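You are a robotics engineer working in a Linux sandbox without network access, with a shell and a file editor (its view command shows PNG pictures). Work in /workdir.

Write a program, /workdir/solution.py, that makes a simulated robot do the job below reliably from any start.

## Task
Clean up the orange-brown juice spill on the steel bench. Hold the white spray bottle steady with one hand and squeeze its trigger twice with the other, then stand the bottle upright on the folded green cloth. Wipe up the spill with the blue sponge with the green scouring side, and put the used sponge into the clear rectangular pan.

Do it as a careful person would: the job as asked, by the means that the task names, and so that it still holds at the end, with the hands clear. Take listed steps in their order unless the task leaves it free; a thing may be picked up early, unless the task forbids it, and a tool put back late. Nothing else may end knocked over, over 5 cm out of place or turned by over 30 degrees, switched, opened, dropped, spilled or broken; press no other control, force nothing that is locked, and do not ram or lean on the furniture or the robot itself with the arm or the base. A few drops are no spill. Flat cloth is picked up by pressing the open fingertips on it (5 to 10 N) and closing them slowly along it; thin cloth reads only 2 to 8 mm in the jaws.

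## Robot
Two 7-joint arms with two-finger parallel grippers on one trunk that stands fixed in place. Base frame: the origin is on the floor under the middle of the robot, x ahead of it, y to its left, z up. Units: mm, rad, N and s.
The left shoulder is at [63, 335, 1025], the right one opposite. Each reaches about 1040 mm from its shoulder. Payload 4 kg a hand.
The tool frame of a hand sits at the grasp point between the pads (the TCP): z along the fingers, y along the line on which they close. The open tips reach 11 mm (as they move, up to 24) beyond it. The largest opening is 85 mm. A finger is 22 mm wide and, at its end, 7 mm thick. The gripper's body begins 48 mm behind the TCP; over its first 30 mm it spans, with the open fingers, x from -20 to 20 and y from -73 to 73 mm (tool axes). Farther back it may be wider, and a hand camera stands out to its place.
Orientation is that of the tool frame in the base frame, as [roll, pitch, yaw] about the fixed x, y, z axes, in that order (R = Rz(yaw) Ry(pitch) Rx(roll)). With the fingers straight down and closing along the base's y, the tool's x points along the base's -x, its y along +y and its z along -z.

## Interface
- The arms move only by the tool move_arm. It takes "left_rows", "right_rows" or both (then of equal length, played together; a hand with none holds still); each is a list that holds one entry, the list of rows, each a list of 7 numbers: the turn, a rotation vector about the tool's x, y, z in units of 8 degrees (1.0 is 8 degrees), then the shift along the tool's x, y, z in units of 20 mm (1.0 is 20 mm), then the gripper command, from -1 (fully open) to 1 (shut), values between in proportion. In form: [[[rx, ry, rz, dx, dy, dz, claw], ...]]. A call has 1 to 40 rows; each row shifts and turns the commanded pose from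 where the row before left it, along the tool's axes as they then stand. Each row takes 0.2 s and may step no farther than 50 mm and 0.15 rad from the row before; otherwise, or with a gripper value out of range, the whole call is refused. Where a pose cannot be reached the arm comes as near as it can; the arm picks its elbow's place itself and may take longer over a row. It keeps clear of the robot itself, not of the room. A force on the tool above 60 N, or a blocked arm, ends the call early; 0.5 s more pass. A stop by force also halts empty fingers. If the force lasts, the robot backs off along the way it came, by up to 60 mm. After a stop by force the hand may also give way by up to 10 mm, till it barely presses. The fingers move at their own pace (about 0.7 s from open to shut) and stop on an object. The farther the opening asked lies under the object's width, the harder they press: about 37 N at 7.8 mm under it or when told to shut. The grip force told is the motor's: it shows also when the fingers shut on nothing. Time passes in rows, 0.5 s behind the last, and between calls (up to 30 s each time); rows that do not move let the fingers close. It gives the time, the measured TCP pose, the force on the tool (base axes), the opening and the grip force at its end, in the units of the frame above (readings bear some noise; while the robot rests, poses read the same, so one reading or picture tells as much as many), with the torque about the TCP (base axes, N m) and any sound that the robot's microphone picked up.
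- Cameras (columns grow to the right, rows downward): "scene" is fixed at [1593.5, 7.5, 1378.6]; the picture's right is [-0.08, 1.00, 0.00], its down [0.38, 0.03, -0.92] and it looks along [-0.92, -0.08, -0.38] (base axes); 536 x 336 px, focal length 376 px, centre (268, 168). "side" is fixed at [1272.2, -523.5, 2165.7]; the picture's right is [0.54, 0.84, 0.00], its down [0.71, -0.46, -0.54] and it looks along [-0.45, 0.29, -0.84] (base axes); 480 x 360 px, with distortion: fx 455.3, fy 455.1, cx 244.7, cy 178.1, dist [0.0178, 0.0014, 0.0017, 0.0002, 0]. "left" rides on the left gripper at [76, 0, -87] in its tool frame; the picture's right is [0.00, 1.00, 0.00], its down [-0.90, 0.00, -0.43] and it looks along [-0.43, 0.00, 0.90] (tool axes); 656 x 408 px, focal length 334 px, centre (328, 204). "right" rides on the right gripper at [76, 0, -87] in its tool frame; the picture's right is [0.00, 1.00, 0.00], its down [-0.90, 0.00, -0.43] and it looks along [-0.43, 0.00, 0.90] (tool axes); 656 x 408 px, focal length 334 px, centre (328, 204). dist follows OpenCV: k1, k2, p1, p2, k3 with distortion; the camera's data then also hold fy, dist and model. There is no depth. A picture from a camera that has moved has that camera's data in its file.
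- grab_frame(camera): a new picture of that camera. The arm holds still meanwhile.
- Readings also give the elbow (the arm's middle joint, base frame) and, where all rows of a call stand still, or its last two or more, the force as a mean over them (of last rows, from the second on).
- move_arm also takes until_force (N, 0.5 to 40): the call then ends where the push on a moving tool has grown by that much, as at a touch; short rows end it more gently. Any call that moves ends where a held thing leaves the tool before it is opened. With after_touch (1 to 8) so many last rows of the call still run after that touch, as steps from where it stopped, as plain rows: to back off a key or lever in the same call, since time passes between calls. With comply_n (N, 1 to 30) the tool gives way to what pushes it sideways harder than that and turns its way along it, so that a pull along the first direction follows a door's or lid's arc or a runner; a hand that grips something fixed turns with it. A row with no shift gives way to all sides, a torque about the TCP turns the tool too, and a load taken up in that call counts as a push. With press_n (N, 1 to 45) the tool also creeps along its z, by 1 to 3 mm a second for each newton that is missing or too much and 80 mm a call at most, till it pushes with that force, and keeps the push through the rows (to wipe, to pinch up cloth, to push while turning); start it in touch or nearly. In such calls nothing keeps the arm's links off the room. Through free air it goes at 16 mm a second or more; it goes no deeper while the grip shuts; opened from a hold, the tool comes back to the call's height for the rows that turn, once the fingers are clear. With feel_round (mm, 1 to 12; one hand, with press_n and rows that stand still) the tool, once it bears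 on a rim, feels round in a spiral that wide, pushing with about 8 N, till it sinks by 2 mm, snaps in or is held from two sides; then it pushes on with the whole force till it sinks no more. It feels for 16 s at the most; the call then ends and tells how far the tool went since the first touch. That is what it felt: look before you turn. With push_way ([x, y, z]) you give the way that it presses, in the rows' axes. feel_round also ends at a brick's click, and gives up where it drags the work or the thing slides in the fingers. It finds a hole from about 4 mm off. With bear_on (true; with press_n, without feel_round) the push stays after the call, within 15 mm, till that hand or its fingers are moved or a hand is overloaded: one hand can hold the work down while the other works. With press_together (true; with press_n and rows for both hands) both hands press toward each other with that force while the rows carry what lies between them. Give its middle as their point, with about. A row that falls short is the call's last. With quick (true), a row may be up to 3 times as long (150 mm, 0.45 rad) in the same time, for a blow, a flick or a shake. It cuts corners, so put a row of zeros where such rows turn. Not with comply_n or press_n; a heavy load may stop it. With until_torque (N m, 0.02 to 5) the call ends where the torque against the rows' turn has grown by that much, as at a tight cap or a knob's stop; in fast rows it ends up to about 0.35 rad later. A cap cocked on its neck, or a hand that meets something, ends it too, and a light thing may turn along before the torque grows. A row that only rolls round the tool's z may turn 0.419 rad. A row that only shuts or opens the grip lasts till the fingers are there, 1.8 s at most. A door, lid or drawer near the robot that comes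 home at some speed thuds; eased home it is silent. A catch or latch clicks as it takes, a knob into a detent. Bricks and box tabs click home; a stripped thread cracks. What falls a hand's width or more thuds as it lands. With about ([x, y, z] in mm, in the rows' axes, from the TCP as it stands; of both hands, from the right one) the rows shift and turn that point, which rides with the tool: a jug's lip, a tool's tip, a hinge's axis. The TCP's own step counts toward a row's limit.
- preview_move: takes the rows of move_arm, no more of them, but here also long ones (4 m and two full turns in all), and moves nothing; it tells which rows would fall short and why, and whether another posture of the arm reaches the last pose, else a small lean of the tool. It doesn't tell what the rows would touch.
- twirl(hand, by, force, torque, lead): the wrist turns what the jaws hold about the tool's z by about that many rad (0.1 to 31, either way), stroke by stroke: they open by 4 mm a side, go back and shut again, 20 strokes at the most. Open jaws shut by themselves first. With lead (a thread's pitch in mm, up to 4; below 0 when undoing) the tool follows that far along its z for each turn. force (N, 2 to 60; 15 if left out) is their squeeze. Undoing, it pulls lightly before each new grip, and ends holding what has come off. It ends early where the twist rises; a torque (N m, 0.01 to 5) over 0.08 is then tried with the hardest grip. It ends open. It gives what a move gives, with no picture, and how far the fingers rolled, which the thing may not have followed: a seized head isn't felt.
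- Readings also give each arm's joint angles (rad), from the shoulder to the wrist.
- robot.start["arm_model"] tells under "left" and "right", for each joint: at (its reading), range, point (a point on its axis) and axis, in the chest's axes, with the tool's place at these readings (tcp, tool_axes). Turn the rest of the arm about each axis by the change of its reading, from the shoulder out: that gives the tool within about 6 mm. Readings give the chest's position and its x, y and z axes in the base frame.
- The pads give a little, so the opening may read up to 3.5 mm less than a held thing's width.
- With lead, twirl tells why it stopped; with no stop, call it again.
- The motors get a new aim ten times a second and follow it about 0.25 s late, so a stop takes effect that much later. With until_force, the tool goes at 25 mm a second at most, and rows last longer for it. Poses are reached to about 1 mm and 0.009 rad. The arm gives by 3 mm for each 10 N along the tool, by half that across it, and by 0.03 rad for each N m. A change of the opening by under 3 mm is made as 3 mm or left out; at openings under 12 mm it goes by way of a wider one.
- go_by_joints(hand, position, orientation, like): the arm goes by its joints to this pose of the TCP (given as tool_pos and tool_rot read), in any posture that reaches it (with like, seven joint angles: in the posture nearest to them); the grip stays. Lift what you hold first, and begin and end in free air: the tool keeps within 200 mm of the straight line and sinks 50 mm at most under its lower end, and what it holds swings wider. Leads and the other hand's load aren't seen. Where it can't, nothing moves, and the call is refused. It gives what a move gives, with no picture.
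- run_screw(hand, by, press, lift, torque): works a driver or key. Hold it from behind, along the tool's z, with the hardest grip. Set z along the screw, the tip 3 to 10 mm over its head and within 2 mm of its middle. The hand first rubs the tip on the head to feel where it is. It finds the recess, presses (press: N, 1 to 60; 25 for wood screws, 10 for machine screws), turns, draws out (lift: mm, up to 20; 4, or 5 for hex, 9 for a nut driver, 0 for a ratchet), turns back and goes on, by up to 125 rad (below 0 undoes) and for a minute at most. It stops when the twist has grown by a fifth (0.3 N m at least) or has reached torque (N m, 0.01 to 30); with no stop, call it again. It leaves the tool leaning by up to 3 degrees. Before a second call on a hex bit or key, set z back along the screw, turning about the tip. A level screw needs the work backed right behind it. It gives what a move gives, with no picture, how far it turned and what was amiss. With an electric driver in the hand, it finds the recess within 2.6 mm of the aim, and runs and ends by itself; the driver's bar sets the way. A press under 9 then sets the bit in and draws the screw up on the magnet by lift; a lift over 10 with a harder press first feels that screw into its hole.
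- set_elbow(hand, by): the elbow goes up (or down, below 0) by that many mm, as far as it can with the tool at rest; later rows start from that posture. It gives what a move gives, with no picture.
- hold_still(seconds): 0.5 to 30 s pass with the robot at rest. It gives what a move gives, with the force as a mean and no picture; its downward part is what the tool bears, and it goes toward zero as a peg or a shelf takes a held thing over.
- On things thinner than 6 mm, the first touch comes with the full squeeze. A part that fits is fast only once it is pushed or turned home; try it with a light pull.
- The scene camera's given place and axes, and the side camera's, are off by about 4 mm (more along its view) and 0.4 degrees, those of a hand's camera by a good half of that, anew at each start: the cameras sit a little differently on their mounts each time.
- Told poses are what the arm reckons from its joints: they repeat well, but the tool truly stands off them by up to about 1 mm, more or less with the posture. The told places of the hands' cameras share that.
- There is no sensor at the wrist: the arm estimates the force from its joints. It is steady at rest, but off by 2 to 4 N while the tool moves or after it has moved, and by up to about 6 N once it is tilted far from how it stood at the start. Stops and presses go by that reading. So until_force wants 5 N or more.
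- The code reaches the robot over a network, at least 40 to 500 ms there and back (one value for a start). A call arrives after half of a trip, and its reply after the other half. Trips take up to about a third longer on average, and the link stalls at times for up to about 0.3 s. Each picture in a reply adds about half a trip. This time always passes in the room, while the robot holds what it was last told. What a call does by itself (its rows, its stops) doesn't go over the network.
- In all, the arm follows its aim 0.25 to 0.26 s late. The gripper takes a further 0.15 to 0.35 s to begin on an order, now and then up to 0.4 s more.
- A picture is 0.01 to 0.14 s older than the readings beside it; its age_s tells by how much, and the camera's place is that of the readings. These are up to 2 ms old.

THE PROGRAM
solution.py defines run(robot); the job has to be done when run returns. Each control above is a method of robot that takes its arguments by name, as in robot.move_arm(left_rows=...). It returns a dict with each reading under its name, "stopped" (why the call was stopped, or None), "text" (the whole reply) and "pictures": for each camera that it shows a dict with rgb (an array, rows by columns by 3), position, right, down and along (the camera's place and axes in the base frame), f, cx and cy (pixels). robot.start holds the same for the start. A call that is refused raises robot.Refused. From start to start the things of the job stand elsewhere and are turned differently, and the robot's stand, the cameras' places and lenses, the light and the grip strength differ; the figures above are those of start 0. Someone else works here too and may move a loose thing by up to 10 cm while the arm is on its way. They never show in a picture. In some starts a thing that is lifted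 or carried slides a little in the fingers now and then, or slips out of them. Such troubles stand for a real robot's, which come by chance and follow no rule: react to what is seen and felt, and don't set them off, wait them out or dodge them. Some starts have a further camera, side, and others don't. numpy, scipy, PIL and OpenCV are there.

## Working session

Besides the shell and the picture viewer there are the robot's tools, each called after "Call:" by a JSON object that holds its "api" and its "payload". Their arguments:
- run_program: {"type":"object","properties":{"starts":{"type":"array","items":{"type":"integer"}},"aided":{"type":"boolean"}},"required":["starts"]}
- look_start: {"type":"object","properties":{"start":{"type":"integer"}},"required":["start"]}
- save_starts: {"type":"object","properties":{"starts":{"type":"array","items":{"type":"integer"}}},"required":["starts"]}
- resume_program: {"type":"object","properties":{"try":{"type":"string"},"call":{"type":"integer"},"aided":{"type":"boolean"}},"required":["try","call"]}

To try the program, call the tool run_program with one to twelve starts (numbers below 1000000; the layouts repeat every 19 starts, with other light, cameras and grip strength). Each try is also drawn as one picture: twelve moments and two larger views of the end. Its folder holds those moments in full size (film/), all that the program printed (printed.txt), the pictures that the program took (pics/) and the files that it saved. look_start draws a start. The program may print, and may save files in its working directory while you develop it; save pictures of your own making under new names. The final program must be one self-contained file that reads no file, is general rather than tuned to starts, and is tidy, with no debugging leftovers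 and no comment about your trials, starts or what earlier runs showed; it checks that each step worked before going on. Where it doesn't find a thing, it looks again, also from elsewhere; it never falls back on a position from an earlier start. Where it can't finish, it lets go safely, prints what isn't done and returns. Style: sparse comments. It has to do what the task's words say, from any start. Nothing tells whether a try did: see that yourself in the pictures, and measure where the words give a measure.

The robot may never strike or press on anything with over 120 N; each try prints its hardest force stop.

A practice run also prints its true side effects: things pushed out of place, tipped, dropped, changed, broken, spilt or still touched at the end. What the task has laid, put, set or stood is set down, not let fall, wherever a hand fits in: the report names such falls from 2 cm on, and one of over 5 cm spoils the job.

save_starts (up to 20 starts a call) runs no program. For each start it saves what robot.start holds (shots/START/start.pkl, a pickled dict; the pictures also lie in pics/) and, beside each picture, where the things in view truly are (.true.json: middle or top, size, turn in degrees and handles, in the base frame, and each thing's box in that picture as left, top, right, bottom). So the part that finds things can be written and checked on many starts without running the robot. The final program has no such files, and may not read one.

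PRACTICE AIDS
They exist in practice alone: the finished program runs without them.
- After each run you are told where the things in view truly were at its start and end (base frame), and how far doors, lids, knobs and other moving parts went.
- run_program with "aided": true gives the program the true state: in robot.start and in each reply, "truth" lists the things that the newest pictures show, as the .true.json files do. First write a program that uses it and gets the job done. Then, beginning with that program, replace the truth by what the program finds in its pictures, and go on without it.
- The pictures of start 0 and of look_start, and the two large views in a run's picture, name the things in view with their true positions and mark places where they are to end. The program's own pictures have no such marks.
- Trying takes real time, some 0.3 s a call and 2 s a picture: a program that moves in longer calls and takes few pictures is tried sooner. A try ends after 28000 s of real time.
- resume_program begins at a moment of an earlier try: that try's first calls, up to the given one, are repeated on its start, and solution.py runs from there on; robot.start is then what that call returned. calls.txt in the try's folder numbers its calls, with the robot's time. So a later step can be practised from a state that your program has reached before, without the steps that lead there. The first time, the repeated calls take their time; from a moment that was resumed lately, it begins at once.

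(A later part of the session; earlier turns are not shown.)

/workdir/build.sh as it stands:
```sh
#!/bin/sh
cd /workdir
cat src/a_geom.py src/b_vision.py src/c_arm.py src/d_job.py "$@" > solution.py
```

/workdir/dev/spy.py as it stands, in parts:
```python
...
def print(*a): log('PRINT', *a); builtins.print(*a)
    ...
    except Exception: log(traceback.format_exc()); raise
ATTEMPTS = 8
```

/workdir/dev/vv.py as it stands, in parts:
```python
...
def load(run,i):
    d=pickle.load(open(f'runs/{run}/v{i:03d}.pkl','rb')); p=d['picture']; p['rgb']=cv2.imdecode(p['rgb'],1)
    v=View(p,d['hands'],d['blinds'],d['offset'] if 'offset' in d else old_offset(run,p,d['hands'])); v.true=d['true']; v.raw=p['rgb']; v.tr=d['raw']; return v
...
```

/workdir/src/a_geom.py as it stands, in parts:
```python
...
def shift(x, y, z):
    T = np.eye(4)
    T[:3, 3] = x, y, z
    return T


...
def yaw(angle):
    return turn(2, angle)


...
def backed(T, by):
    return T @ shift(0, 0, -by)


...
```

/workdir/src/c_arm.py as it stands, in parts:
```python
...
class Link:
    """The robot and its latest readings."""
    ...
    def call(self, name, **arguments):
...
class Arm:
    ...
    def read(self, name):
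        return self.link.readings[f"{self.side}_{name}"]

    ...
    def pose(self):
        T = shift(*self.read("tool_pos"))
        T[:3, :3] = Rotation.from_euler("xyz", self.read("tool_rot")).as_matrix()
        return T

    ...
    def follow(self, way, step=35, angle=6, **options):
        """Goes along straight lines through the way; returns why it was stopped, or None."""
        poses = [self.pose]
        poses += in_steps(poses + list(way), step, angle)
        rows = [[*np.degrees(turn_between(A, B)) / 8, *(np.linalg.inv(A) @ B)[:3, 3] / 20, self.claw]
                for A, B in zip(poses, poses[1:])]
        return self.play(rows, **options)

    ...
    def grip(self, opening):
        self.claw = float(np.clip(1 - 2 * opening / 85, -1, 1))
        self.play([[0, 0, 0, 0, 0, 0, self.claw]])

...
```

View /workdir/dev/m1.png

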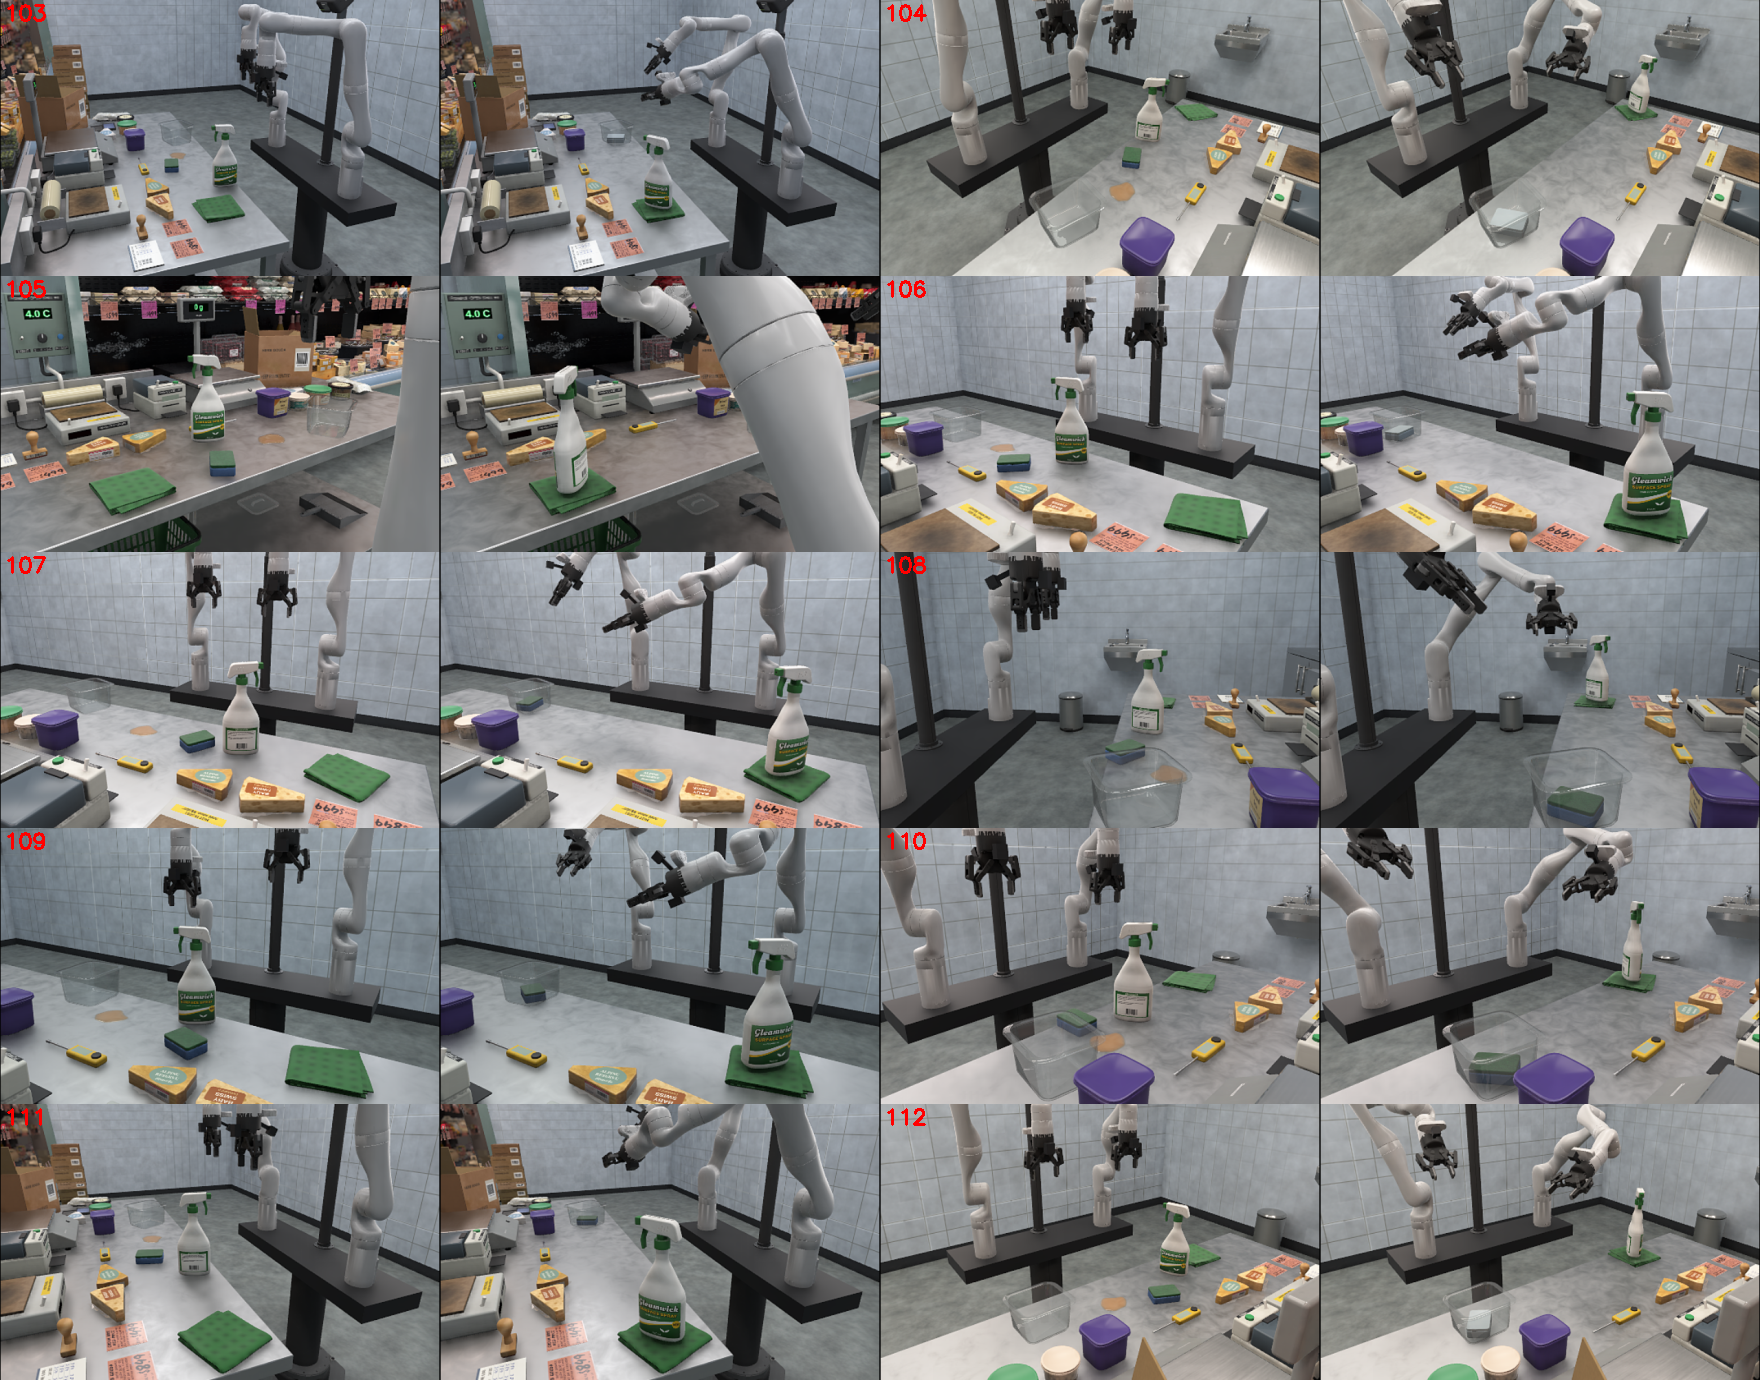

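Call:
{"api": "run_program", "payload": {"starts": [113,114,115,116,117,118,119,120,121]}}

```text
start 113: the program ran to its end; ended at 221 s after 115 calls; force stops 0; side effects: none; picture: runs/033_start113/film.png
truly, at the start (base frame, mm): spray bottle middle [702.0, 43.0, 935.0], turned 71.0 degrees; spray bottle trigger middle [690.0, 9.0, 1025.0], turned to -0.0 degrees (shut 0.0, open 20.0); folded cleaning cloth middle [673.0, 318.0, 810.0], turned -112.0 degrees; sponge middle [711.0, -89.0, 816.0]; returns pan middle [718.0, -555.0, 850.0], turned 148.0 degrees
truly, at the end (base frame, mm): spray bottle middle [673.0, 312.0, 955.0], turned 120.0 degrees; spray bottle trigger middle [692.0, 281.0, 1045.0], turned to -0.0 degrees (shut 0.0, open 20.0); folded cleaning cloth middle [673.0, 318.0, 810.0], turned -112.0 degrees; sponge middle [721.0, -554.0, 820.0]; returns pan middle [718.0, -555.0, 850.0], turned 148.0 degrees; tub lid middle [925.0, -400.0, 885.0], turned -90.0 degrees; probe thermometer middle [935.0, -136.0, 809.0], turned -90.0 degrees
truly, parts that move: spray bottle trigger turns from 0 (shut) to 20 (open) degrees: -0 at the start, -0 to 20 on the way, -0 at the end; thermometer button slides from 0 (shut) to 3 (open) mm: -0 at the start, -0 to -0 on the way, -0 at the end; printer switch turns from -22 (shut) to 22 (open) degrees: -22 at the start, -22 to -22 on the way, -22 at the end; sealer switch turns from -22 (shut) to 22 (open) degrees: -22 at the start, -22 to -22 on the way, -22 at the end; print button slides from 0 (shut) to 3 (open) mm: -0 at the start, -0 to -0 on the way, -0 at the end; deli scale tare button slides from 0 (shut) to 2 (open) mm: -0 at the start, -0 to -0 on the way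, -0 at the end
The job is done.

start 114: the program ran to its end; ended at 212 s after 100 calls; force stops 0; side effects: none; picture: runs/033_start114/film.png
truly, at the start (base frame, mm): spray bottle middle [619.0, 17.0, 935.0], turned 74.0 degrees; spray bottle trigger middle [609.0, -18.0, 1025.0], turned to -0.0 degrees (shut 0.0, open 20.0); folded cleaning cloth middle [713.0, 416.0, 810.0], turned -141.0 degrees; sponge middle [662.0, 171.0, 816.0]; returns pan middle [672.0, -497.0, 850.0], turned -33.0 degrees
truly, at the end (base frame, mm): spray bottle middle [716.0, 411.0, 955.0], turned 135.0 degrees; spray bottle trigger middle [741.0, 385.0, 1045.0], turned to -0.0 degrees (shut 0.0, open 20.0); folded cleaning cloth middle [713.0, 416.0, 810.0], turned -141.0 degrees; sponge middle [676.0, -499.0, 820.0]; returns pan middle [672.0, -497.0, 850.0], turned -33.0 degrees
truly, parts that move: spray bottle trigger turns from 0 (shut) to 20 (open) degrees: -0 at the start, -0 to 20 on the way, -0 at the end; thermometer button slides from 0 (shut) to 3 (open) mm: -0 at the start, -0 to -0 on the way, -0 at the end; printer switch turns from -22 (shut) to 22 (open) degrees: -22 at the start, -22 to -22 on the way, -22 at the end; sealer switch turns from -22 (shut) to 22 (open) degrees: -22 at the start, -22 to -22 on the way, -22 at the end; deli scale tare button slides from 0 (shut) to 2 (open) mm: -0 at the start, -0 to -0 on the way, -0 at the end; print button slides from 0 (shut) to 3 (open) mm: -0 at the start, -0 to -0 on the way, -0 at the end
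The job is done.

start 115: the program ran to its end; ended at 194 s after 96 calls; force stops 0; side effects: none; picture: runs/033_start115/film.png
truly, at the start (base frame, mm): spray bottle middle [676.0, 152.0, 935.0], turned 92.0 degrees; spray bottle trigger middle [678.0, 116.0, 1025.0], turned to -0.0 degrees (shut 0.0, open 20.0); folded cleaning cloth middle [772.0, 398.0, 810.0], turned 176.0 degrees; sponge middle [659.0, -231.0, 816.0]; returns pan middle [749.0, -454.0, 850.0], turned -111.0 degrees
truly, at the end (base frame, mm): spray bottle middle [777.0, 388.0, 955.0], turned 135.0 degrees; spray bottle trigger middle [802.0, 362.0, 1045.0], turned to -0.0 degrees (shut 0.0, open 20.0); folded cleaning cloth middle [772.0, 398.0, 810.0], turned 176.0 degrees; sponge middle [752.0, -454.0, 820.0]; returns pan middle [749.0, -454.0, 850.0], turned -111.0 degrees; thermometer button middle [985.0, -57.0, 819.0], slid to -0.0 (shut 0.0, open 3.0)
truly, parts that move: spray bottle trigger turns from 0 (shut) to 20 (open) degrees: -0 at the start, -0 to 20 on the way, -0 at the end; thermometer button slides from 0 (shut) to 3 (open) mm: -0 at the start, -0 to -0 on the way, -0 at the end; sealer switch turns from -22 (shut) to 22 (open) degrees: -22 at the start, -22 to -22 on the way, -22 at the end; deli scale tare button slides from 0 (shut) to 2 (open) mm: -0 at the start, -0 to -0 on the way, -0 at the end; print button slides from 0 (shut) to 3 (open) mm: -0 at the start, -0 to -0 on the way, -0 at the end; printer switch turns from -22 (shut) to 22 (open) degrees: -22 at the start, -22 to -22 on the way, -22 at the end
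The job is done.

start 116: the program ran to its end; ended at 681 s after 211 calls; force stops 0; side effects: spray cleaner tipped; spray cleaner was dropped, not set down; sponge was laid on the spill, not wiped over it; spray bottle was let fall 21 cm into its place; picture: runs/033_start116/film.png
truly, at the start (base frame, mm): spray bottle middle [650.0, -54.0, 935.0], turned -115.0 degrees; spray bottle trigger middle [666.0, -21.0, 1025.0], turned to -0.0 degrees (shut 0.0, open 20.0); folded cleaning cloth middle [680.0, 477.0, 810.0], turned 105.0 degrees; sponge middle [834.0, -35.0, 816.0]; returns pan middle [763.0, -458.0, 850.0], turned -180.0 degrees
truly, at the end (base frame, mm): spray bottle middle [899.0, 223.0, 832.0], turned 69.0 degrees; spray bottle trigger middle [971.0, 158.0, 840.0], turned to -0.0 degrees (shut 0.0, open 20.0); folded cleaning cloth middle [680.0, 477.0, 810.0], turned 105.0 degrees; sponge middle [799.0, -55.0, 816.0]; returns pan middle [763.0, -458.0, 850.0], turned -180.0 degrees
truly, parts that move: spray bottle trigger turns from 0 (shut) to 20 (open) degrees: -0 at the start, -0 to -0 on the way, -0 at the end; thermometer button slides from 0 (shut) to 3 (open) mm: -0 at the start, -0 to -0 on the way, -0 at the end; printer switch turns from -22 (shut) to 22 (open) degrees: -22 at the start, -22 to -22 on the way, -22 at the end; sealer switch turns from -22 (shut) to 22 (open) degrees: -22 at the start, -22 to -22 on the way, -22 at the end; print button slides from 0 (shut) to 3 (open) mm: -0 at the start, -0 to -0 on the way, -0 at the end
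Trouble: the bottle has slid in the hand.
Trouble: the bottle is not in the hand.
Trouble: the bottle is not where it was.
Trouble: the fallen bottle is out of reach.
Trouble: the fallen bottle is out of reach.
Trouble: the fallen bottle is out of reach.
Trouble: the fallen bottle is out of reach.
Trouble: the fallen bottle is out of reach.
Trouble: the fallen bottle is out of reach.
Trouble: the fallen bottle is out of reach.
Trouble: the fallen bottle is out of reach.
Trouble: the fallen bottle is out of reach.
Trouble: the fallen bottle is out of reach.
Trouble: the fallen bottle is out of reach.
Trouble: the fallen bottle is out of reach.
Not done: squeezing the trigger twice; standing the bottle on the cloth; wiping up the spill; putting the sponge into the pan.

start 117: the program ran to its end; ended at 276 s after 124 calls; force stops 0; side effects: none; picture: runs/033_start117/film.png
truly, at the start (base frame, mm): spray bottle middle [650.0, 229.0, 935.0], turned -175.0 degrees; spray bottle trigger middle [686.0, 233.0, 1025.0], turned to -0.0 degrees (shut 0.0, open 20.0); folded cleaning cloth middle [671.0, 434.0, 810.0], turned -165.0 degrees; sponge middle [704.0, 71.0, 816.0]; returns pan middle [749.0, -336.0, 850.0], turned -88.0 degrees
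truly, at the end (base frame, mm): spray bottle middle [675.0, 431.0, 955.0], turned 134.0 degrees; spray bottle trigger middle [701.0, 405.0, 1045.0], turned to -0.0 degrees (shut 0.0, open 20.0); folded cleaning cloth middle [671.0, 434.0, 810.0], turned -165.0 degrees; sponge middle [750.0, -335.0, 820.0]; returns pan middle [749.0, -336.0, 850.0], turned -88.0 degrees; thermometer button middle [935.0, 43.0, 819.0], slid to -0.0 (shut 0.0, open 3.0); probe thermometer middle [935.0, -36.0, 809.0], turned -90.0 degrees
truly, parts that move: spray bottle trigger turns from 0 (shut) to 20 (open) degrees: -0 at the start, -0 to 20 on the way, -0 at the end; thermometer button slides from 0 (shut) to 3 (open) mm: -0 at the start, -0 to -0 on the way, -0 at the end; sealer switch turns from -22 (shut) to 22 (open) degrees: -22 at the start, -22 to -22 on the way, -22 at the end; printer switch turns from -22 (shut) to 22 (open) degrees: -22 at the start, -22 to -22 on the way, -22 at the end; print button slides from 0 (shut) to 3 (open) mm: -0 at the start, -0 to -0 on the way, -0 at the end; deli scale tare button slides from 0 (shut) to 2 (open) mm: -0 at the start, -0 to -0 on the way, -0 at the end
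The job is done.

start 118: the program ran to its end; ended at 326 s after 147 calls; force stops 0; side effects: none; picture: runs/033_start118/film.png
truly, at the start (base frame, mm): spray bottle middle [628.0, -21.0, 935.0], turned -60.0 degrees; spray bottle trigger middle [609.0, 11.0, 1025.0], turned to -0.0 degrees (shut 0.0, open 20.0); folded cleaning cloth middle [693.0, 552.0, 810.0], turned 119.0 degrees; sponge middle [794.0, 29.0, 816.0]; returns pan middle [702.0, -556.0, 850.0], turned -165.0 degrees
truly, at the end (base frame, mm): spray bottle middle [692.0, 550.0, 955.0], turned 151.0 degrees; spray bottle trigger middle [724.0, 532.0, 1045.0], turned to -0.0 degrees (shut 0.0, open 20.0); folded cleaning cloth middle [693.0, 552.0, 810.0], turned 119.0 degrees; sponge middle [707.0, -559.0, 820.0]; returns pan middle [702.0, -556.0, 850.0], turned -165.0 degrees; tub lid middle [925.0, -350.0, 885.0], turned -90.0 degrees; expired brined feta tub middle [925.0, -350.0, 843.0], turned -90.0 degrees
truly, parts that move: spray bottle trigger turns from 0 (shut) to 20 (open) degrees: -0 at the start, -0 to 20 on the way, -0 at the end; deli scale tare button slides from 0 (shut) to 2 (open) mm: -0 at the start, -0 to -0 on the way, -0 at the end; thermometer button slides from 0 (shut) to 3 (open) mm: -0 at the start, -0 to -0 on the way, -0 at the end; printer switch turns from -22 (shut) to 22 (open) degrees: -22 at the start, -22 to -22 on the way, -22 at the end; sealer switch turns from -22 (shut) to 22 (open) degrees: -22 at the start, -22 to -22 on the way, -22 at the end; print button slides from 0 (shut) to 3 (open) mm: -0 at the start, -0 to -0 on the way, -0 at the end; printer lid turns from 0 (shut) to 80 (open) degrees: -0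 at the start, -0 to -0 on the way, -0 at the end
The job is done.

start 119: the program ran to its end; ended at 393 s after 144 calls; force stops 0; side effects: none; picture: runs/033_start119/film.png
truly, at the start (base frame, mm): spray bottle middle [732.0, 436.0, 935.0], turned -52.0 degrees; spray bottle trigger middle [709.0, 465.0, 1025.0], turned to -0.0 degrees (shut 0.0, open 20.0); folded cleaning cloth middle [687.0, 639.0, 810.0], turned 80.0 degrees; sponge middle [654.0, 169.0, 816.0]; returns pan middle [685.0, -480.0, 850.0], turned 36.0 degrees
truly, at the end (base frame, mm): spray bottle middle [688.0, 638.0, 955.0], turned 149.0 degrees; spray bottle trigger middle [719.0, 619.0, 1045.0], turned to -0.0 degrees (shut 0.0, open 20.0); folded cleaning cloth middle [687.0, 639.0, 810.0], turned 80.0 degrees; sponge middle [688.0, -481.0, 820.0]; returns pan middle [685.0, -480.0, 850.0], turned 36.0 degrees; tub lid middle [925.0, -300.0, 885.0], turned -90.0 degrees
truly, parts that move: spray bottle trigger turns from 0 (shut) to 20 (open) degrees: -0 at the start, -0 to 20 on the way, -0 at the end; sealer switch turns from -22 (shut) to 22 (open) degrees: -22 at the start, -22 to -22 on the way, -22 at the end; thermometer button slides from 0 (shut) to 3 (open) mm: -0 at the start, -0 to -0 on the way, -0 at the end; printer switch turns from -22 (shut) to 22 (open) degrees: -22 at the start, -22 to -22 on the way, -22 at the end; print button slides from 0 (shut) to 3 (open) mm: -0 at the start, -0 to -0 on the way, -0 at the end; deli scale tare button slides from 0 (shut) to 2 (open) mm: -0 at the start, -0 to -0 on the way, -0 at the end
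The job is done.

start 120: the program ran to its end; ended at 286 s after 125 calls; force stops 0; side effects: none; picture: runs/033_start120/film.png
truly, at the start (base frame, mm): spray bottle middle [656.0, 220.0, 935.0], turned -30.0 degrees; spray bottle trigger middle [624.0, 238.0, 1025.0], turned to -0.0 degrees (shut 0.0, open 20.0); folded cleaning cloth middle [725.0, 437.0, 810.0], turned 101.0 degrees; sponge middle [720.0, -81.0, 816.0]; returns pan middle [743.0, -568.0, 850.0], turned -72.0 degrees
truly, at the end (base frame, mm): spray bottle middle [726.0, 434.0, 955.0], turned 135.0 degrees; spray bottle trigger middle [751.0, 408.0, 1045.0], turned to -0.0 degrees (shut 0.0, open 20.0); folded cleaning cloth middle [725.0, 437.0, 810.0], turned 101.0 degrees; sponge middle [745.0, -570.0, 820.0]; returns pan middle [743.0, -568.0, 850.0], turned -72.0 degrees; tub lid middle [925.0, -400.0, 885.0], turned -90.0 degrees; expired brined feta tub middle [925.0, -400.0, 843.0], turned -90.0 degrees; probe thermometer middle [935.0, -136.0, 809.0], turned -90.0 degrees; thermometer button middle [935.0, -57.0, 819.0], slid to -0.0 (shut 0.0, open 3.0)
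truly, parts that move: spray bottle trigger turns from 0 (shut) to 20 (open) degrees: -0 at the start, -0 to 20 on the way, -0 at the end; sealer switch turns from -22 (shut) to 22 (open) degrees: -22 at the start, -22 to -22 on the way, -22 at the end; thermometer button slides from 0 (shut) to 3 (open) mm: -0 at the start, -0 to -0 on the way, -0 at the end; printer switch turns from -22 (shut) to 22 (open) degrees: -22 at the start, -22 to -22 on the way, -22 at the end; print button slides from 0 (shut) to 3 (open) mm: -0 at the start, -0 to -0 on the way, -0 at the end; deli scale tare button slides from 0 (shut) to 2 (open) mm: -0 at the start, -0 to -0 on the way, -0 at the end
The job is done.

start 121: the program ran to its end; ended at 254 s after 116 calls; force stops 0; side effects: none; picture: runs/033_start121/film.png
truly, at the start (base frame, mm): spray bottle middle [669.0, 151.0, 935.0], turned 74.0 degrees; spray bottle trigger middle [660.0, 116.0, 1025.0], turned to -0.0 degrees (shut 0.0, open 20.0); folded cleaning cloth middle [723.0, 428.0, 810.0], turned -139.0 degrees; sponge middle [788.0, -56.0, 816.0]; returns pan middle [694.0, -447.0, 850.0], turned 177.0 degrees
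truly, at the end (base frame, mm): spray bottle middle [725.0, 425.0, 955.0], turned 135.0 degrees; spray bottle trigger middle [751.0, 399.0, 1045.0], turned to -0.0 degrees (shut 0.0, open 20.0); folded cleaning cloth middle [723.0, 428.0, 810.0], turned -139.0 degrees; sponge middle [697.0, -449.0, 820.0]; returns pan middle [694.0, -447.0, 850.0], turned 177.0 degrees
truly, parts that move: spray bottle trigger turns from 0 (shut) to 20 (open) degrees: -0 at the start, -0 to 20 on the way, -0 at the end; thermometer button slides from 0 (shut) to 3 (open) mm: -0 at the start, -0 to -0 on the way, -0 at the end; sealer switch turns from -22 (shut) to 22 (open) degrees: -22 at the start, -22 to -22 on the way, -22 at the end; printer switch turns from -22 (shut) to 22 (open) degrees: -22 at the start, -22 to -22 on the way, -22 at the end; print button slides from 0 (shut) to 3 (open) mm: -0 at the start, -0 to -0 on the way, -0 at the end; deli scale tare button slides from 0 (shut) to 2 (open) mm: -0 at the start, -0 to -0 on the way, -0 at the end
The job is done.
```

View /workdir/runs/033_start116/film.png

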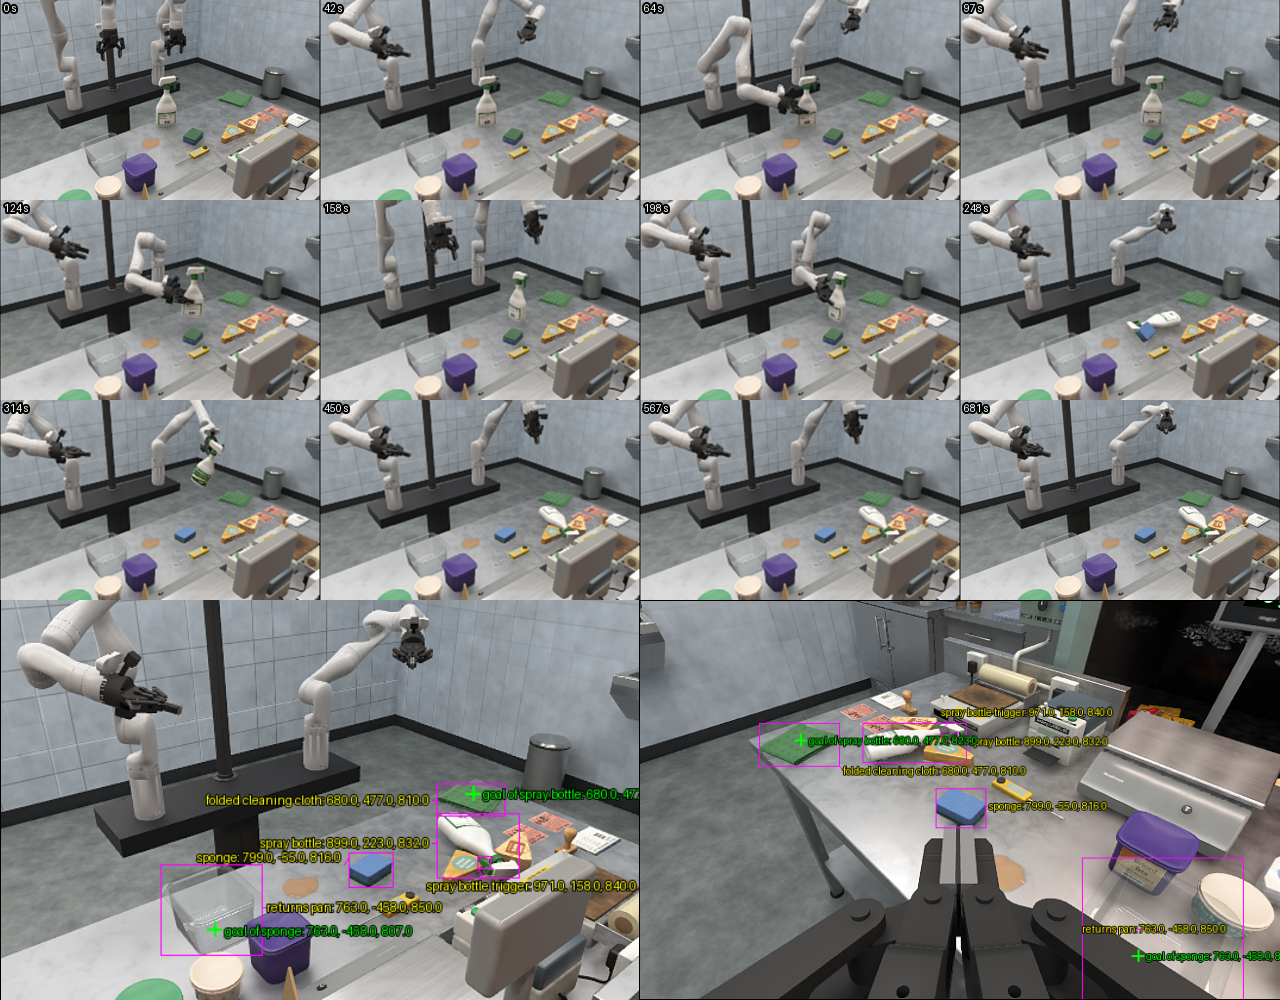

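```bash
cd /workdir && sed -n 1,110p runs/033_start116/calls.txt | awk '{printf "%s:%s%s ",$1,$2,substr($4,1,2)}'; echo; ls runs/033_start116/pics | head -80 | tr '\n' ' '; ./build.sh dev/spy.py; sed -i 's/^ATTEMPTS = 8/ATTEMPTS = 4/' solution.py
```

```text
1:7.1mo 2:9.3mo 3:16.4mo 4:18.6mo 5:19.0gr 6:19.7gr 7:23.8mo 8:27.6mo 9:28.1gr 10:28.8gr 11:41.8go 12:44.8go 13:47.0mo 14:51.4go 15:51.9gr 16:52.6gr 17:57.0mo 18:57.5gr 19:58.2gr 20:62.0mo 21:64.3mo 22:66.6mo 23:72.0mo 24:75.9mo 25:78.5mo 26:82.2mo 27:82.7gr 28:83.5gr 29:91.0go 30:92.8mo 31:95.0mo 32:96.6go 33:100.5go 34:104.4go 35:109.2go 36:110.8go 37:111.2gr 38:112.0gr 39:115.4mo 40:115.8gr 41:116.6gr 42:119.4mo 43:121.7mo 44:124.0mo 45:131.0mo 46:132.7ho 47:133.9mo 48:134.4gr 49:135.9mo 50:137.4mo 51:139.2mo 52:142.9mo 53:147.2go 54:151.4go 55:153.7mo 56:157.5mo 57:159.7mo 58:160.2gr 59:160.9gr 60:166.2go 61:170.0mo 62:170.5gr 63:171.2gr 64:177.1mo 65:179.3mo 66:183.3go 67:187.5go 68:187.9gr 69:188.7gr 70:192.0mo 71:192.5gr 72:193.2gr 73:196.2mo 74:198.4mo 75:200.9mo 76:210.1mo 77:211.9ho 78:213.8mo 79:216.9mo 80:218.9go 81:223.7go 82:227.8go 83:231.8go 84:233.6go 85:236.0mo 86:239.8mo 87:240.2gr 88:240.9gr 89:244.6mo 90:248.4mo 91:248.8gr 92:249.6gr 93:265.3go 94:267.1mo 95:270.6go 96:274.1go 97:274.5gr 98:275.2gr 99:277.9mo 100:281.3mo 101:283.1mo 102:292.2mo 103:296.1mo 104:298.1mo 105:299.2mo 106:299.7gr 107:302.1mo 108:304.3mo 109:308.7mo 110:310.7mo 
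000_left.json 000_left.png 000_right.json 000_right.png 000_scene.json 000_scene.png 000_side.json 000_side.png 007_left.json 007_left.png 008_right.json 008_right.png 012_left.json 012_left.png 013_right.json 013_right.png 020_left.json 020_left.png 021_right.json 021_right.png 024_left.json 024_left.png 025_right.json 025_right.png 037_left.json 037_left.png 038_right.json 038_right.png 052_left.json 052_left.png 053_right.json 053_right.png 055_left.json 055_left.png 056_right.json 056_right.png 066_right.json 066_right.png 079_left.json 079_left.png 080_right.json 080_right.png 084_left.json 084_left.png 085_right.json 085_right.png 092_left.json 092_left.png 093_right.json 093_right.png 095_left.json 095_left.png 096_right.json 096_right.png 115_left.json 115_left.png 116_right.json 116_right.png 120_left.json 120_left.png 121_right.json 121_right.png 127_left.json 127_left.png 128_right.json 128_right.png 138_right.json 138_right.png 145_left.json 145_left.png 146_right.json 146_right.png 152_left.json 152_left.png 153_right.json 153_right.png 156_left.json 156_left.png 157_right.json 157_right.png 
```

Call:
{"api": "run_program", "payload": {"starts": [116], "aided": true}}

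```text
start 116: the program ran to its end; ended at 368 s after 140 calls; force stops 0; side effects: none; picture: runs/034_start116/film.png
truly, at the start (base frame, mm): spray bottle middle [650.0, -54.0, 935.0], turned -115.0 degrees; spray bottle trigger middle [666.0, -21.0, 1025.0], turned to -0.0 degrees (shut 0.0, open 20.0); folded cleaning cloth middle [680.0, 477.0, 810.0], turned 105.0 degrees; sponge middle [834.0, -35.0, 816.0]; returns pan middle [763.0, -458.0, 850.0], turned -180.0 degrees
truly, at the end (base frame, mm): spray bottle middle [681.0, 476.0, 955.0], turned 150.0 degrees; spray bottle trigger middle [712.0, 457.0, 1045.0], turned to -0.0 degrees (shut 0.0, open 20.0); folded cleaning cloth middle [680.0, 477.0, 810.0], turned 105.0 degrees; sponge middle [762.0, -461.0, 820.0]; returns pan middle [763.0, -458.0, 850.0], turned -180.0 degrees; thermometer button middle [935.0, -57.0, 819.0], slid to -0.0 (shut 0.0, open 3.0); probe thermometer middle [935.0, -136.0, 809.0], turned -90.0 degrees
truly, parts that move: spray bottle trigger turns from 0 (shut) to 20 (open) degrees: -0 at the start, -0 to 20 on the way, -0 at the end; thermometer button slides from 0 (shut) to 3 (open) mm: -0 at the start, -0 to -0 on the way, -0 at the end; printer switch turns from -22 (shut) to 22 (open) degrees: -22 at the start, -22 to -22 on the way, -22 at the end; sealer switch turns from -22 (shut) to 22 (open) degrees: -22 at the start, -22 to -22 on the way, -22 at the end; print button slides from 0 (shut) to 3 (open) mm: -0 at the start, -0 to -0 on the way, -0 at the end; printer lid turns from 0 (shut) to 80 (open) degrees: -0 at the start, -0 to -0 on the way, -0 at the end; deli scale tare button slides from 0 (shut) to 2 (open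) mm: -0 at the start, -0 to -0 on the way, -0 at the end
The job is done.
```

```bash
cd /workdir && sed -n 100,135p runs/033_start116/calls.txt | awk '{printf "%s:%s%s ",$1,$2,substr($4,1,2)}'; ls runs/033_start116/pics | grep png | sed -n 36,48p | tr '\n' ' '; python3 - <<'E'
import cv2,glob,numpy as np
P=sorted(glob.glob('/workdir/runs/033_start116/pics/*.png'))[4:]
F=sorted(glob.glob('/workdir/runs/033_start116/film/*.png'))
import re
calls=[l.split() for l in open('/workdir/runs/033_start116/calls.txt') if 'grab' in l]
ims=[]
for c,p in zip(calls,P):
    if 95<int(c[0])<118: im=cv2.resize(cv2.imread(p),(656,408)); cv2.putText(im,f'{c[0]} {c[1]}s {p[-12:]}',(4,20),0,0.6,(0,0,255),2); ims.append(im)
f=cv2.imread(F[8]); print(f.shape); ims.append(cv2.resize(f,(656,408)))
while len(ims)%3: ims.append(ims[0]*0)
cv2.imwrite('/workdir/dev/m1.png',np.vstack([np.hstack(ims[i:i+3]) for i in range(0,len(ims),3)]))
E
```

```text
100:281.3mo 101:283.1mo 102:292.2mo 103:296.1mo 104:298.1mo 105:299.2mo 106:299.7gr 107:302.1mo 108:304.3mo 109:308.7mo 110:310.7mo 111:314.4mo 112:314.9gr 113:315.6gr 114:326.1go 115:330.0go 116:331.7mo 117:335.7mo 118:336.1gr 119:336.9gr 120:340.7mo 121:344.4mo 122:344.9gr 123:345.6gr 124:360.8mo 125:364.4mo 126:364.9gr 127:365.6gr 128:369.2mo 129:373.1mo 130:373.6gr 131:374.3gr 132:389.0mo 133:392.7mo 134:393.1gr 135:393.9gr 146_right.png 152_left.png 153_right.png 156_left.png 157_right.png 161_left.png 162_right.png 165_left.png 166_right.png 170_left.png 171_right.png 174_left.png 175_right.png (400, 640, 3)
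```

View /workdir/dev/m1.png

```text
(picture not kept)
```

```bash
cd /workdir && cat > dev/x2.py <<'E'

np.set_printoptions(precision=1, suppress=True, linewidth=200)
def run(robot):
    link = Link.__new__(Link); link.robot = robot; link.readings = dict(robot.start)
    arm = Arm.__new__(Arm); arm.link, arm.side, arm.claw = link, 'left', 1.0
    def rep(tag, pics=True):
        o = ''
        if pics:
            link.call('grab_frame', camera='left'); r = link.call('grab_frame', camera='right')
            for t in r.get('truth') or []:
                if t['name'] == 'spray bottle':
                    o = f"bottle {t['centre']} y{t['yaw']} t{t['tilt']}"
                    B = shift(*t['centre']) @ yaw(t['yaw']+180) @ shift(-1.5, 0, -135); G = np.linalg.inv(B) @ arm.pose
                    o += f" tcp in bottle {G[:3,3]} z {G[:3,2].round(2).tolist()} y {G[:3,1].round(2).tolist()}"
        print(tag, arm.pose[:3, 3], np.array(arm.read('contact_force')), arm.opening, arm.read('grasp_force'), o)
    rep('down')
    arm.grip(48); rep('open')
    P = arm.pose
    for d in (10, 20, 35, 60):
        arm.follow([backed(P, d)], step=18); rep(f'back{d}')
E
./build.sh dev/x2.py
```

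```text
(no output)
```

Call:
{"api": "resume_program", "payload": {"try": "runs/033_start116", "call": 109, "aided": true}}

```text
start 116: the program ran to its end; ended at 325 s after 17 calls; force stops 0; side effects: sponge was laid on the spill, not wiped over it; picture: runs/035_start116/film.png
truly, at the start (base frame, mm): spray bottle middle [650.0, -54.0, 935.0], turned -115.0 degrees; spray bottle trigger middle [666.0, -21.0, 1025.0], turned to -0.0 degrees (shut 0.0, open 20.0); folded cleaning cloth middle [680.0, 477.0, 810.0], turned 105.0 degrees; sponge middle [834.0, -35.0, 816.0]; returns pan middle [763.0, -458.0, 850.0], turned -180.0 degrees
truly, at the end (base frame, mm): spray bottle middle [752.0, 173.0, 935.0], turned 26.0 degrees; spray bottle trigger middle [719.0, 157.0, 1025.0], turned to -0.0 degrees (shut 0.0, open 20.0); folded cleaning cloth middle [680.0, 477.0, 810.0], turned 105.0 degrees; sponge middle [799.0, -55.0, 816.0]; returns pan middle [763.0, -458.0, 850.0], turned -180.0 degrees; fresh cut baby swiss wedge middle [928.0, 291.0, 818.0], turned -80.0 degrees; fresh cut alpine reserve wedge middle [932.0, 119.0, 816.0], turned 100.0 degrees; spare price tag middle [910.0, 420.0, 801.0], turned -90.0 degrees; thermometer button middle [935.0, -57.0, 819.0], slid to -0.0 (shut 0.0, open 3.0); sealer switch middle [1084.0, 305.0, 866.0], turned to -22.0 degrees (shut -22.0, open 22.0); date stamp middle [1030.0, 420.0, 839.0], turned -90.0 degrees; spare price tag middle [910.0, 540.0, 801.0], turned -90.0 degrees; probe thermometer middle [935.0, -136.0, 809.0], turned -90.0 degrees
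truly, parts that move: spray bottle trigger turns from 0 (shut) to 20 (open) degrees: -0 at the start, -0 to -0 on the way, -0 at the end; thermometer button slides from 0 (shut) to 3 (open) mm: -0 at the start, -0 to -0 on the way, -0 at the end; printer switch turns from -22 (shut) to 22 (open) degrees: -22 at the start, -22 to -22 on the way, -22 at the end; sealer switch turns from -22 (shut) to 22 (open) degrees: -22 at the start, -22 to -22 on the way, -22 at the end; print button slides from 0 (shut) to 3 (open) mm: -0 at the start, -0 to -0 on the way, -0 at the end
down [747.  183.7 990.3] [-1.8 -0.8 -3.1] 31.1 41.5 bottle [758.0, 172.0, 935.0] y17.0 t1 tcp in bottle [  8.6 -14.4 190.3] z [-0.54, 0.83, -0.16] y [0.84, 0.55, -0.0]
open [747.3 183.2 989.7] [-2.3 -1.5 -0.7] 48.4 0.0 bottle [752.0, 173.0, 935.0] y26.0 t0 tcp in bottle [  1.3 -11.2 189.7] z [-0.41, 0.9, -0.16] y [0.91, 0.41, -0.01]
back10 [739.2 189.4 991. ] [-1.1 -0.6  0.8] 48.4 0.0 bottle [752.0, 173.0, 935.0] y26.0 t0 tcp in bottle [  5.8 -20.4 191. ] z [-0.41, 0.9, -0.16] y [0.91, 0.41, -0.0]
back20 [732.5 195.9 992.8] [-0.5 -0.7 -0.7] 48.4 0.3 bottle [752.0, 173.0, 935.0] y26.0 t0 tcp in bottle [  9.  -29.1 192.8] z [-0.41, 0.9, -0.16] y [0.91, 0.41, -0.0]
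back35 [720.8 206.2 995.2] [-1.4 -0.9  0.3] 48.4 0.1 bottle [752.0, 173.0, 935.0] y26.0 t0 tcp in bottle [ 15.  -43.5 195.2] z [-0.41, 0.9, -0.16] y [0.91, 0.41, -0.01]
back60 [701.5 220.9 999.2] [-1.6 -0.4 -0.8] 48.4 0.2 bottle [752.0, 173.0, 935.0] y26.0 t0 tcp in bottle [ 25.9 -65.2 199.2] z [-0.41, 0.9, -0.16] y [0.91, 0.41, -0.0]
```

```bash
cd /workdir && python3 - <<'E'
s=open('dev/x2.py').read()
i=s.index("    rep('down')")
open('dev/x3.py','w').write(s[:i]+'''    arm.claw = 1 - 2 * 48 / 85
    rep('open', False)
    P = arm.pose
    arm.follow([backed(P, 34)], step=18); rep('back34')
    arm.follow([backed(P, 100)], step=18); rep('back100')
''')
E
./build.sh dev/x3.py; python3 - <<'E'
import json,glob
for n in('138_right','145_left'):
    j=json.load(open(f'/workdir/runs/033_start116/pics/{n}.json')); print(n,{k:j[k] for k in j if k in('position','along')})
E
```

```text
138_right {'position': [435.2, -445.1, 1289.4], 'along': [0.3878, 0.7208, -0.5747]}
145_left {'position': [583.5, 317.5, 1219.4], 'along': [0.6394, -0.5213, -0.5652]}
```

Call:
{"api": "resume_program", "payload": {"try": "runs/033_start116", "call": 110, "aided": true}}

```text
start 116: the program ran to its end; ended at 317 s after 6 calls; force stops 0; side effects: spray cleaner trigger is still touched; sponge was laid on the spill, not wiped over it; picture: runs/036_start116/film.png
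truly, at the start (base frame, mm): spray bottle middle [650.0, -54.0, 935.0], turned -115.0 degrees; spray bottle trigger middle [666.0, -21.0, 1025.0], turned to -0.0 degrees (shut 0.0, open 20.0); folded cleaning cloth middle [680.0, 477.0, 810.0], turned 105.0 degrees; sponge middle [834.0, -35.0, 816.0]; returns pan middle [763.0, -458.0, 850.0], turned -180.0 degrees
truly, at the end (base frame, mm): spray bottle middle [671.0, 219.0, 942.0], turned 13.0 degrees; spray bottle trigger middle [656.0, 215.0, 1038.0], turned to -0.0 degrees (shut 0.0, open 20.0); folded cleaning cloth middle [680.0, 477.0, 810.0], turned 105.0 degrees; sponge middle [799.0, -55.0, 816.0]; returns pan middle [763.0, -458.0, 850.0], turned -180.0 degrees; fresh cut baby swiss wedge middle [928.0, 291.0, 818.0], turned -80.0 degrees; fresh cut alpine reserve wedge middle [932.0, 119.0, 816.0], turned 100.0 degrees; spare price tag middle [910.0, 420.0, 801.0], turned -90.0 degrees; spare price tag middle [910.0, 540.0, 801.0], turned -90.0 degrees; date stamp middle [1030.0, 420.0, 839.0], turned -90.0 degrees; sealer switch middle [1084.0, 305.0, 866.0], turned to -22.0 degrees (shut -22.0, open 22.0); thermometer button middle [935.0, -57.0, 819.0], slid to -0.0 (shut 0.0, open 3.0)
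truly, parts that move: spray bottle trigger turns from 0 (shut) to 20 (open) degrees: -0 at the start, -0 to -0 on the way, -0 at the end; thermometer button slides from 0 (shut) to 3 (open) mm: -0 at the start, -0 to -0 on the way, -0 at the end; sealer switch turns from -22 (shut) to 22 (open) degrees: -22 at the start, -22 to -22 on the way, -22 at the end; printer switch turns from -22 (shut) to 22 (open) degrees: -22 at the start, -22 to -22 on the way, -22 at the end
open [747.3 183.8 990.3] [ 0.4  0.7 -2.1] 48.4 0.1 
back34 [721.2 204.8 995.2] [-2.3 -1.3 -3.6] 48.4 0.8 bottle [732.0, 180.0, 937.0] y13.0 t3 tcp in bottle [  6.4 -26.6 193.2] z [-0.6, 0.78, -0.16] y [0.79, 0.61, -0.01]
back100 [ 671.3  245.9 1005.6] [-2.  -1.  -5.9] 48.4 0.1 bottle [671.0, 219.0, 942.0] y13.0 t13 tcp in bottle [ -4.8 -26.1 198.6] z [-0.6, 0.78, -0.16] y [0.79, 0.61, -0.01]
```

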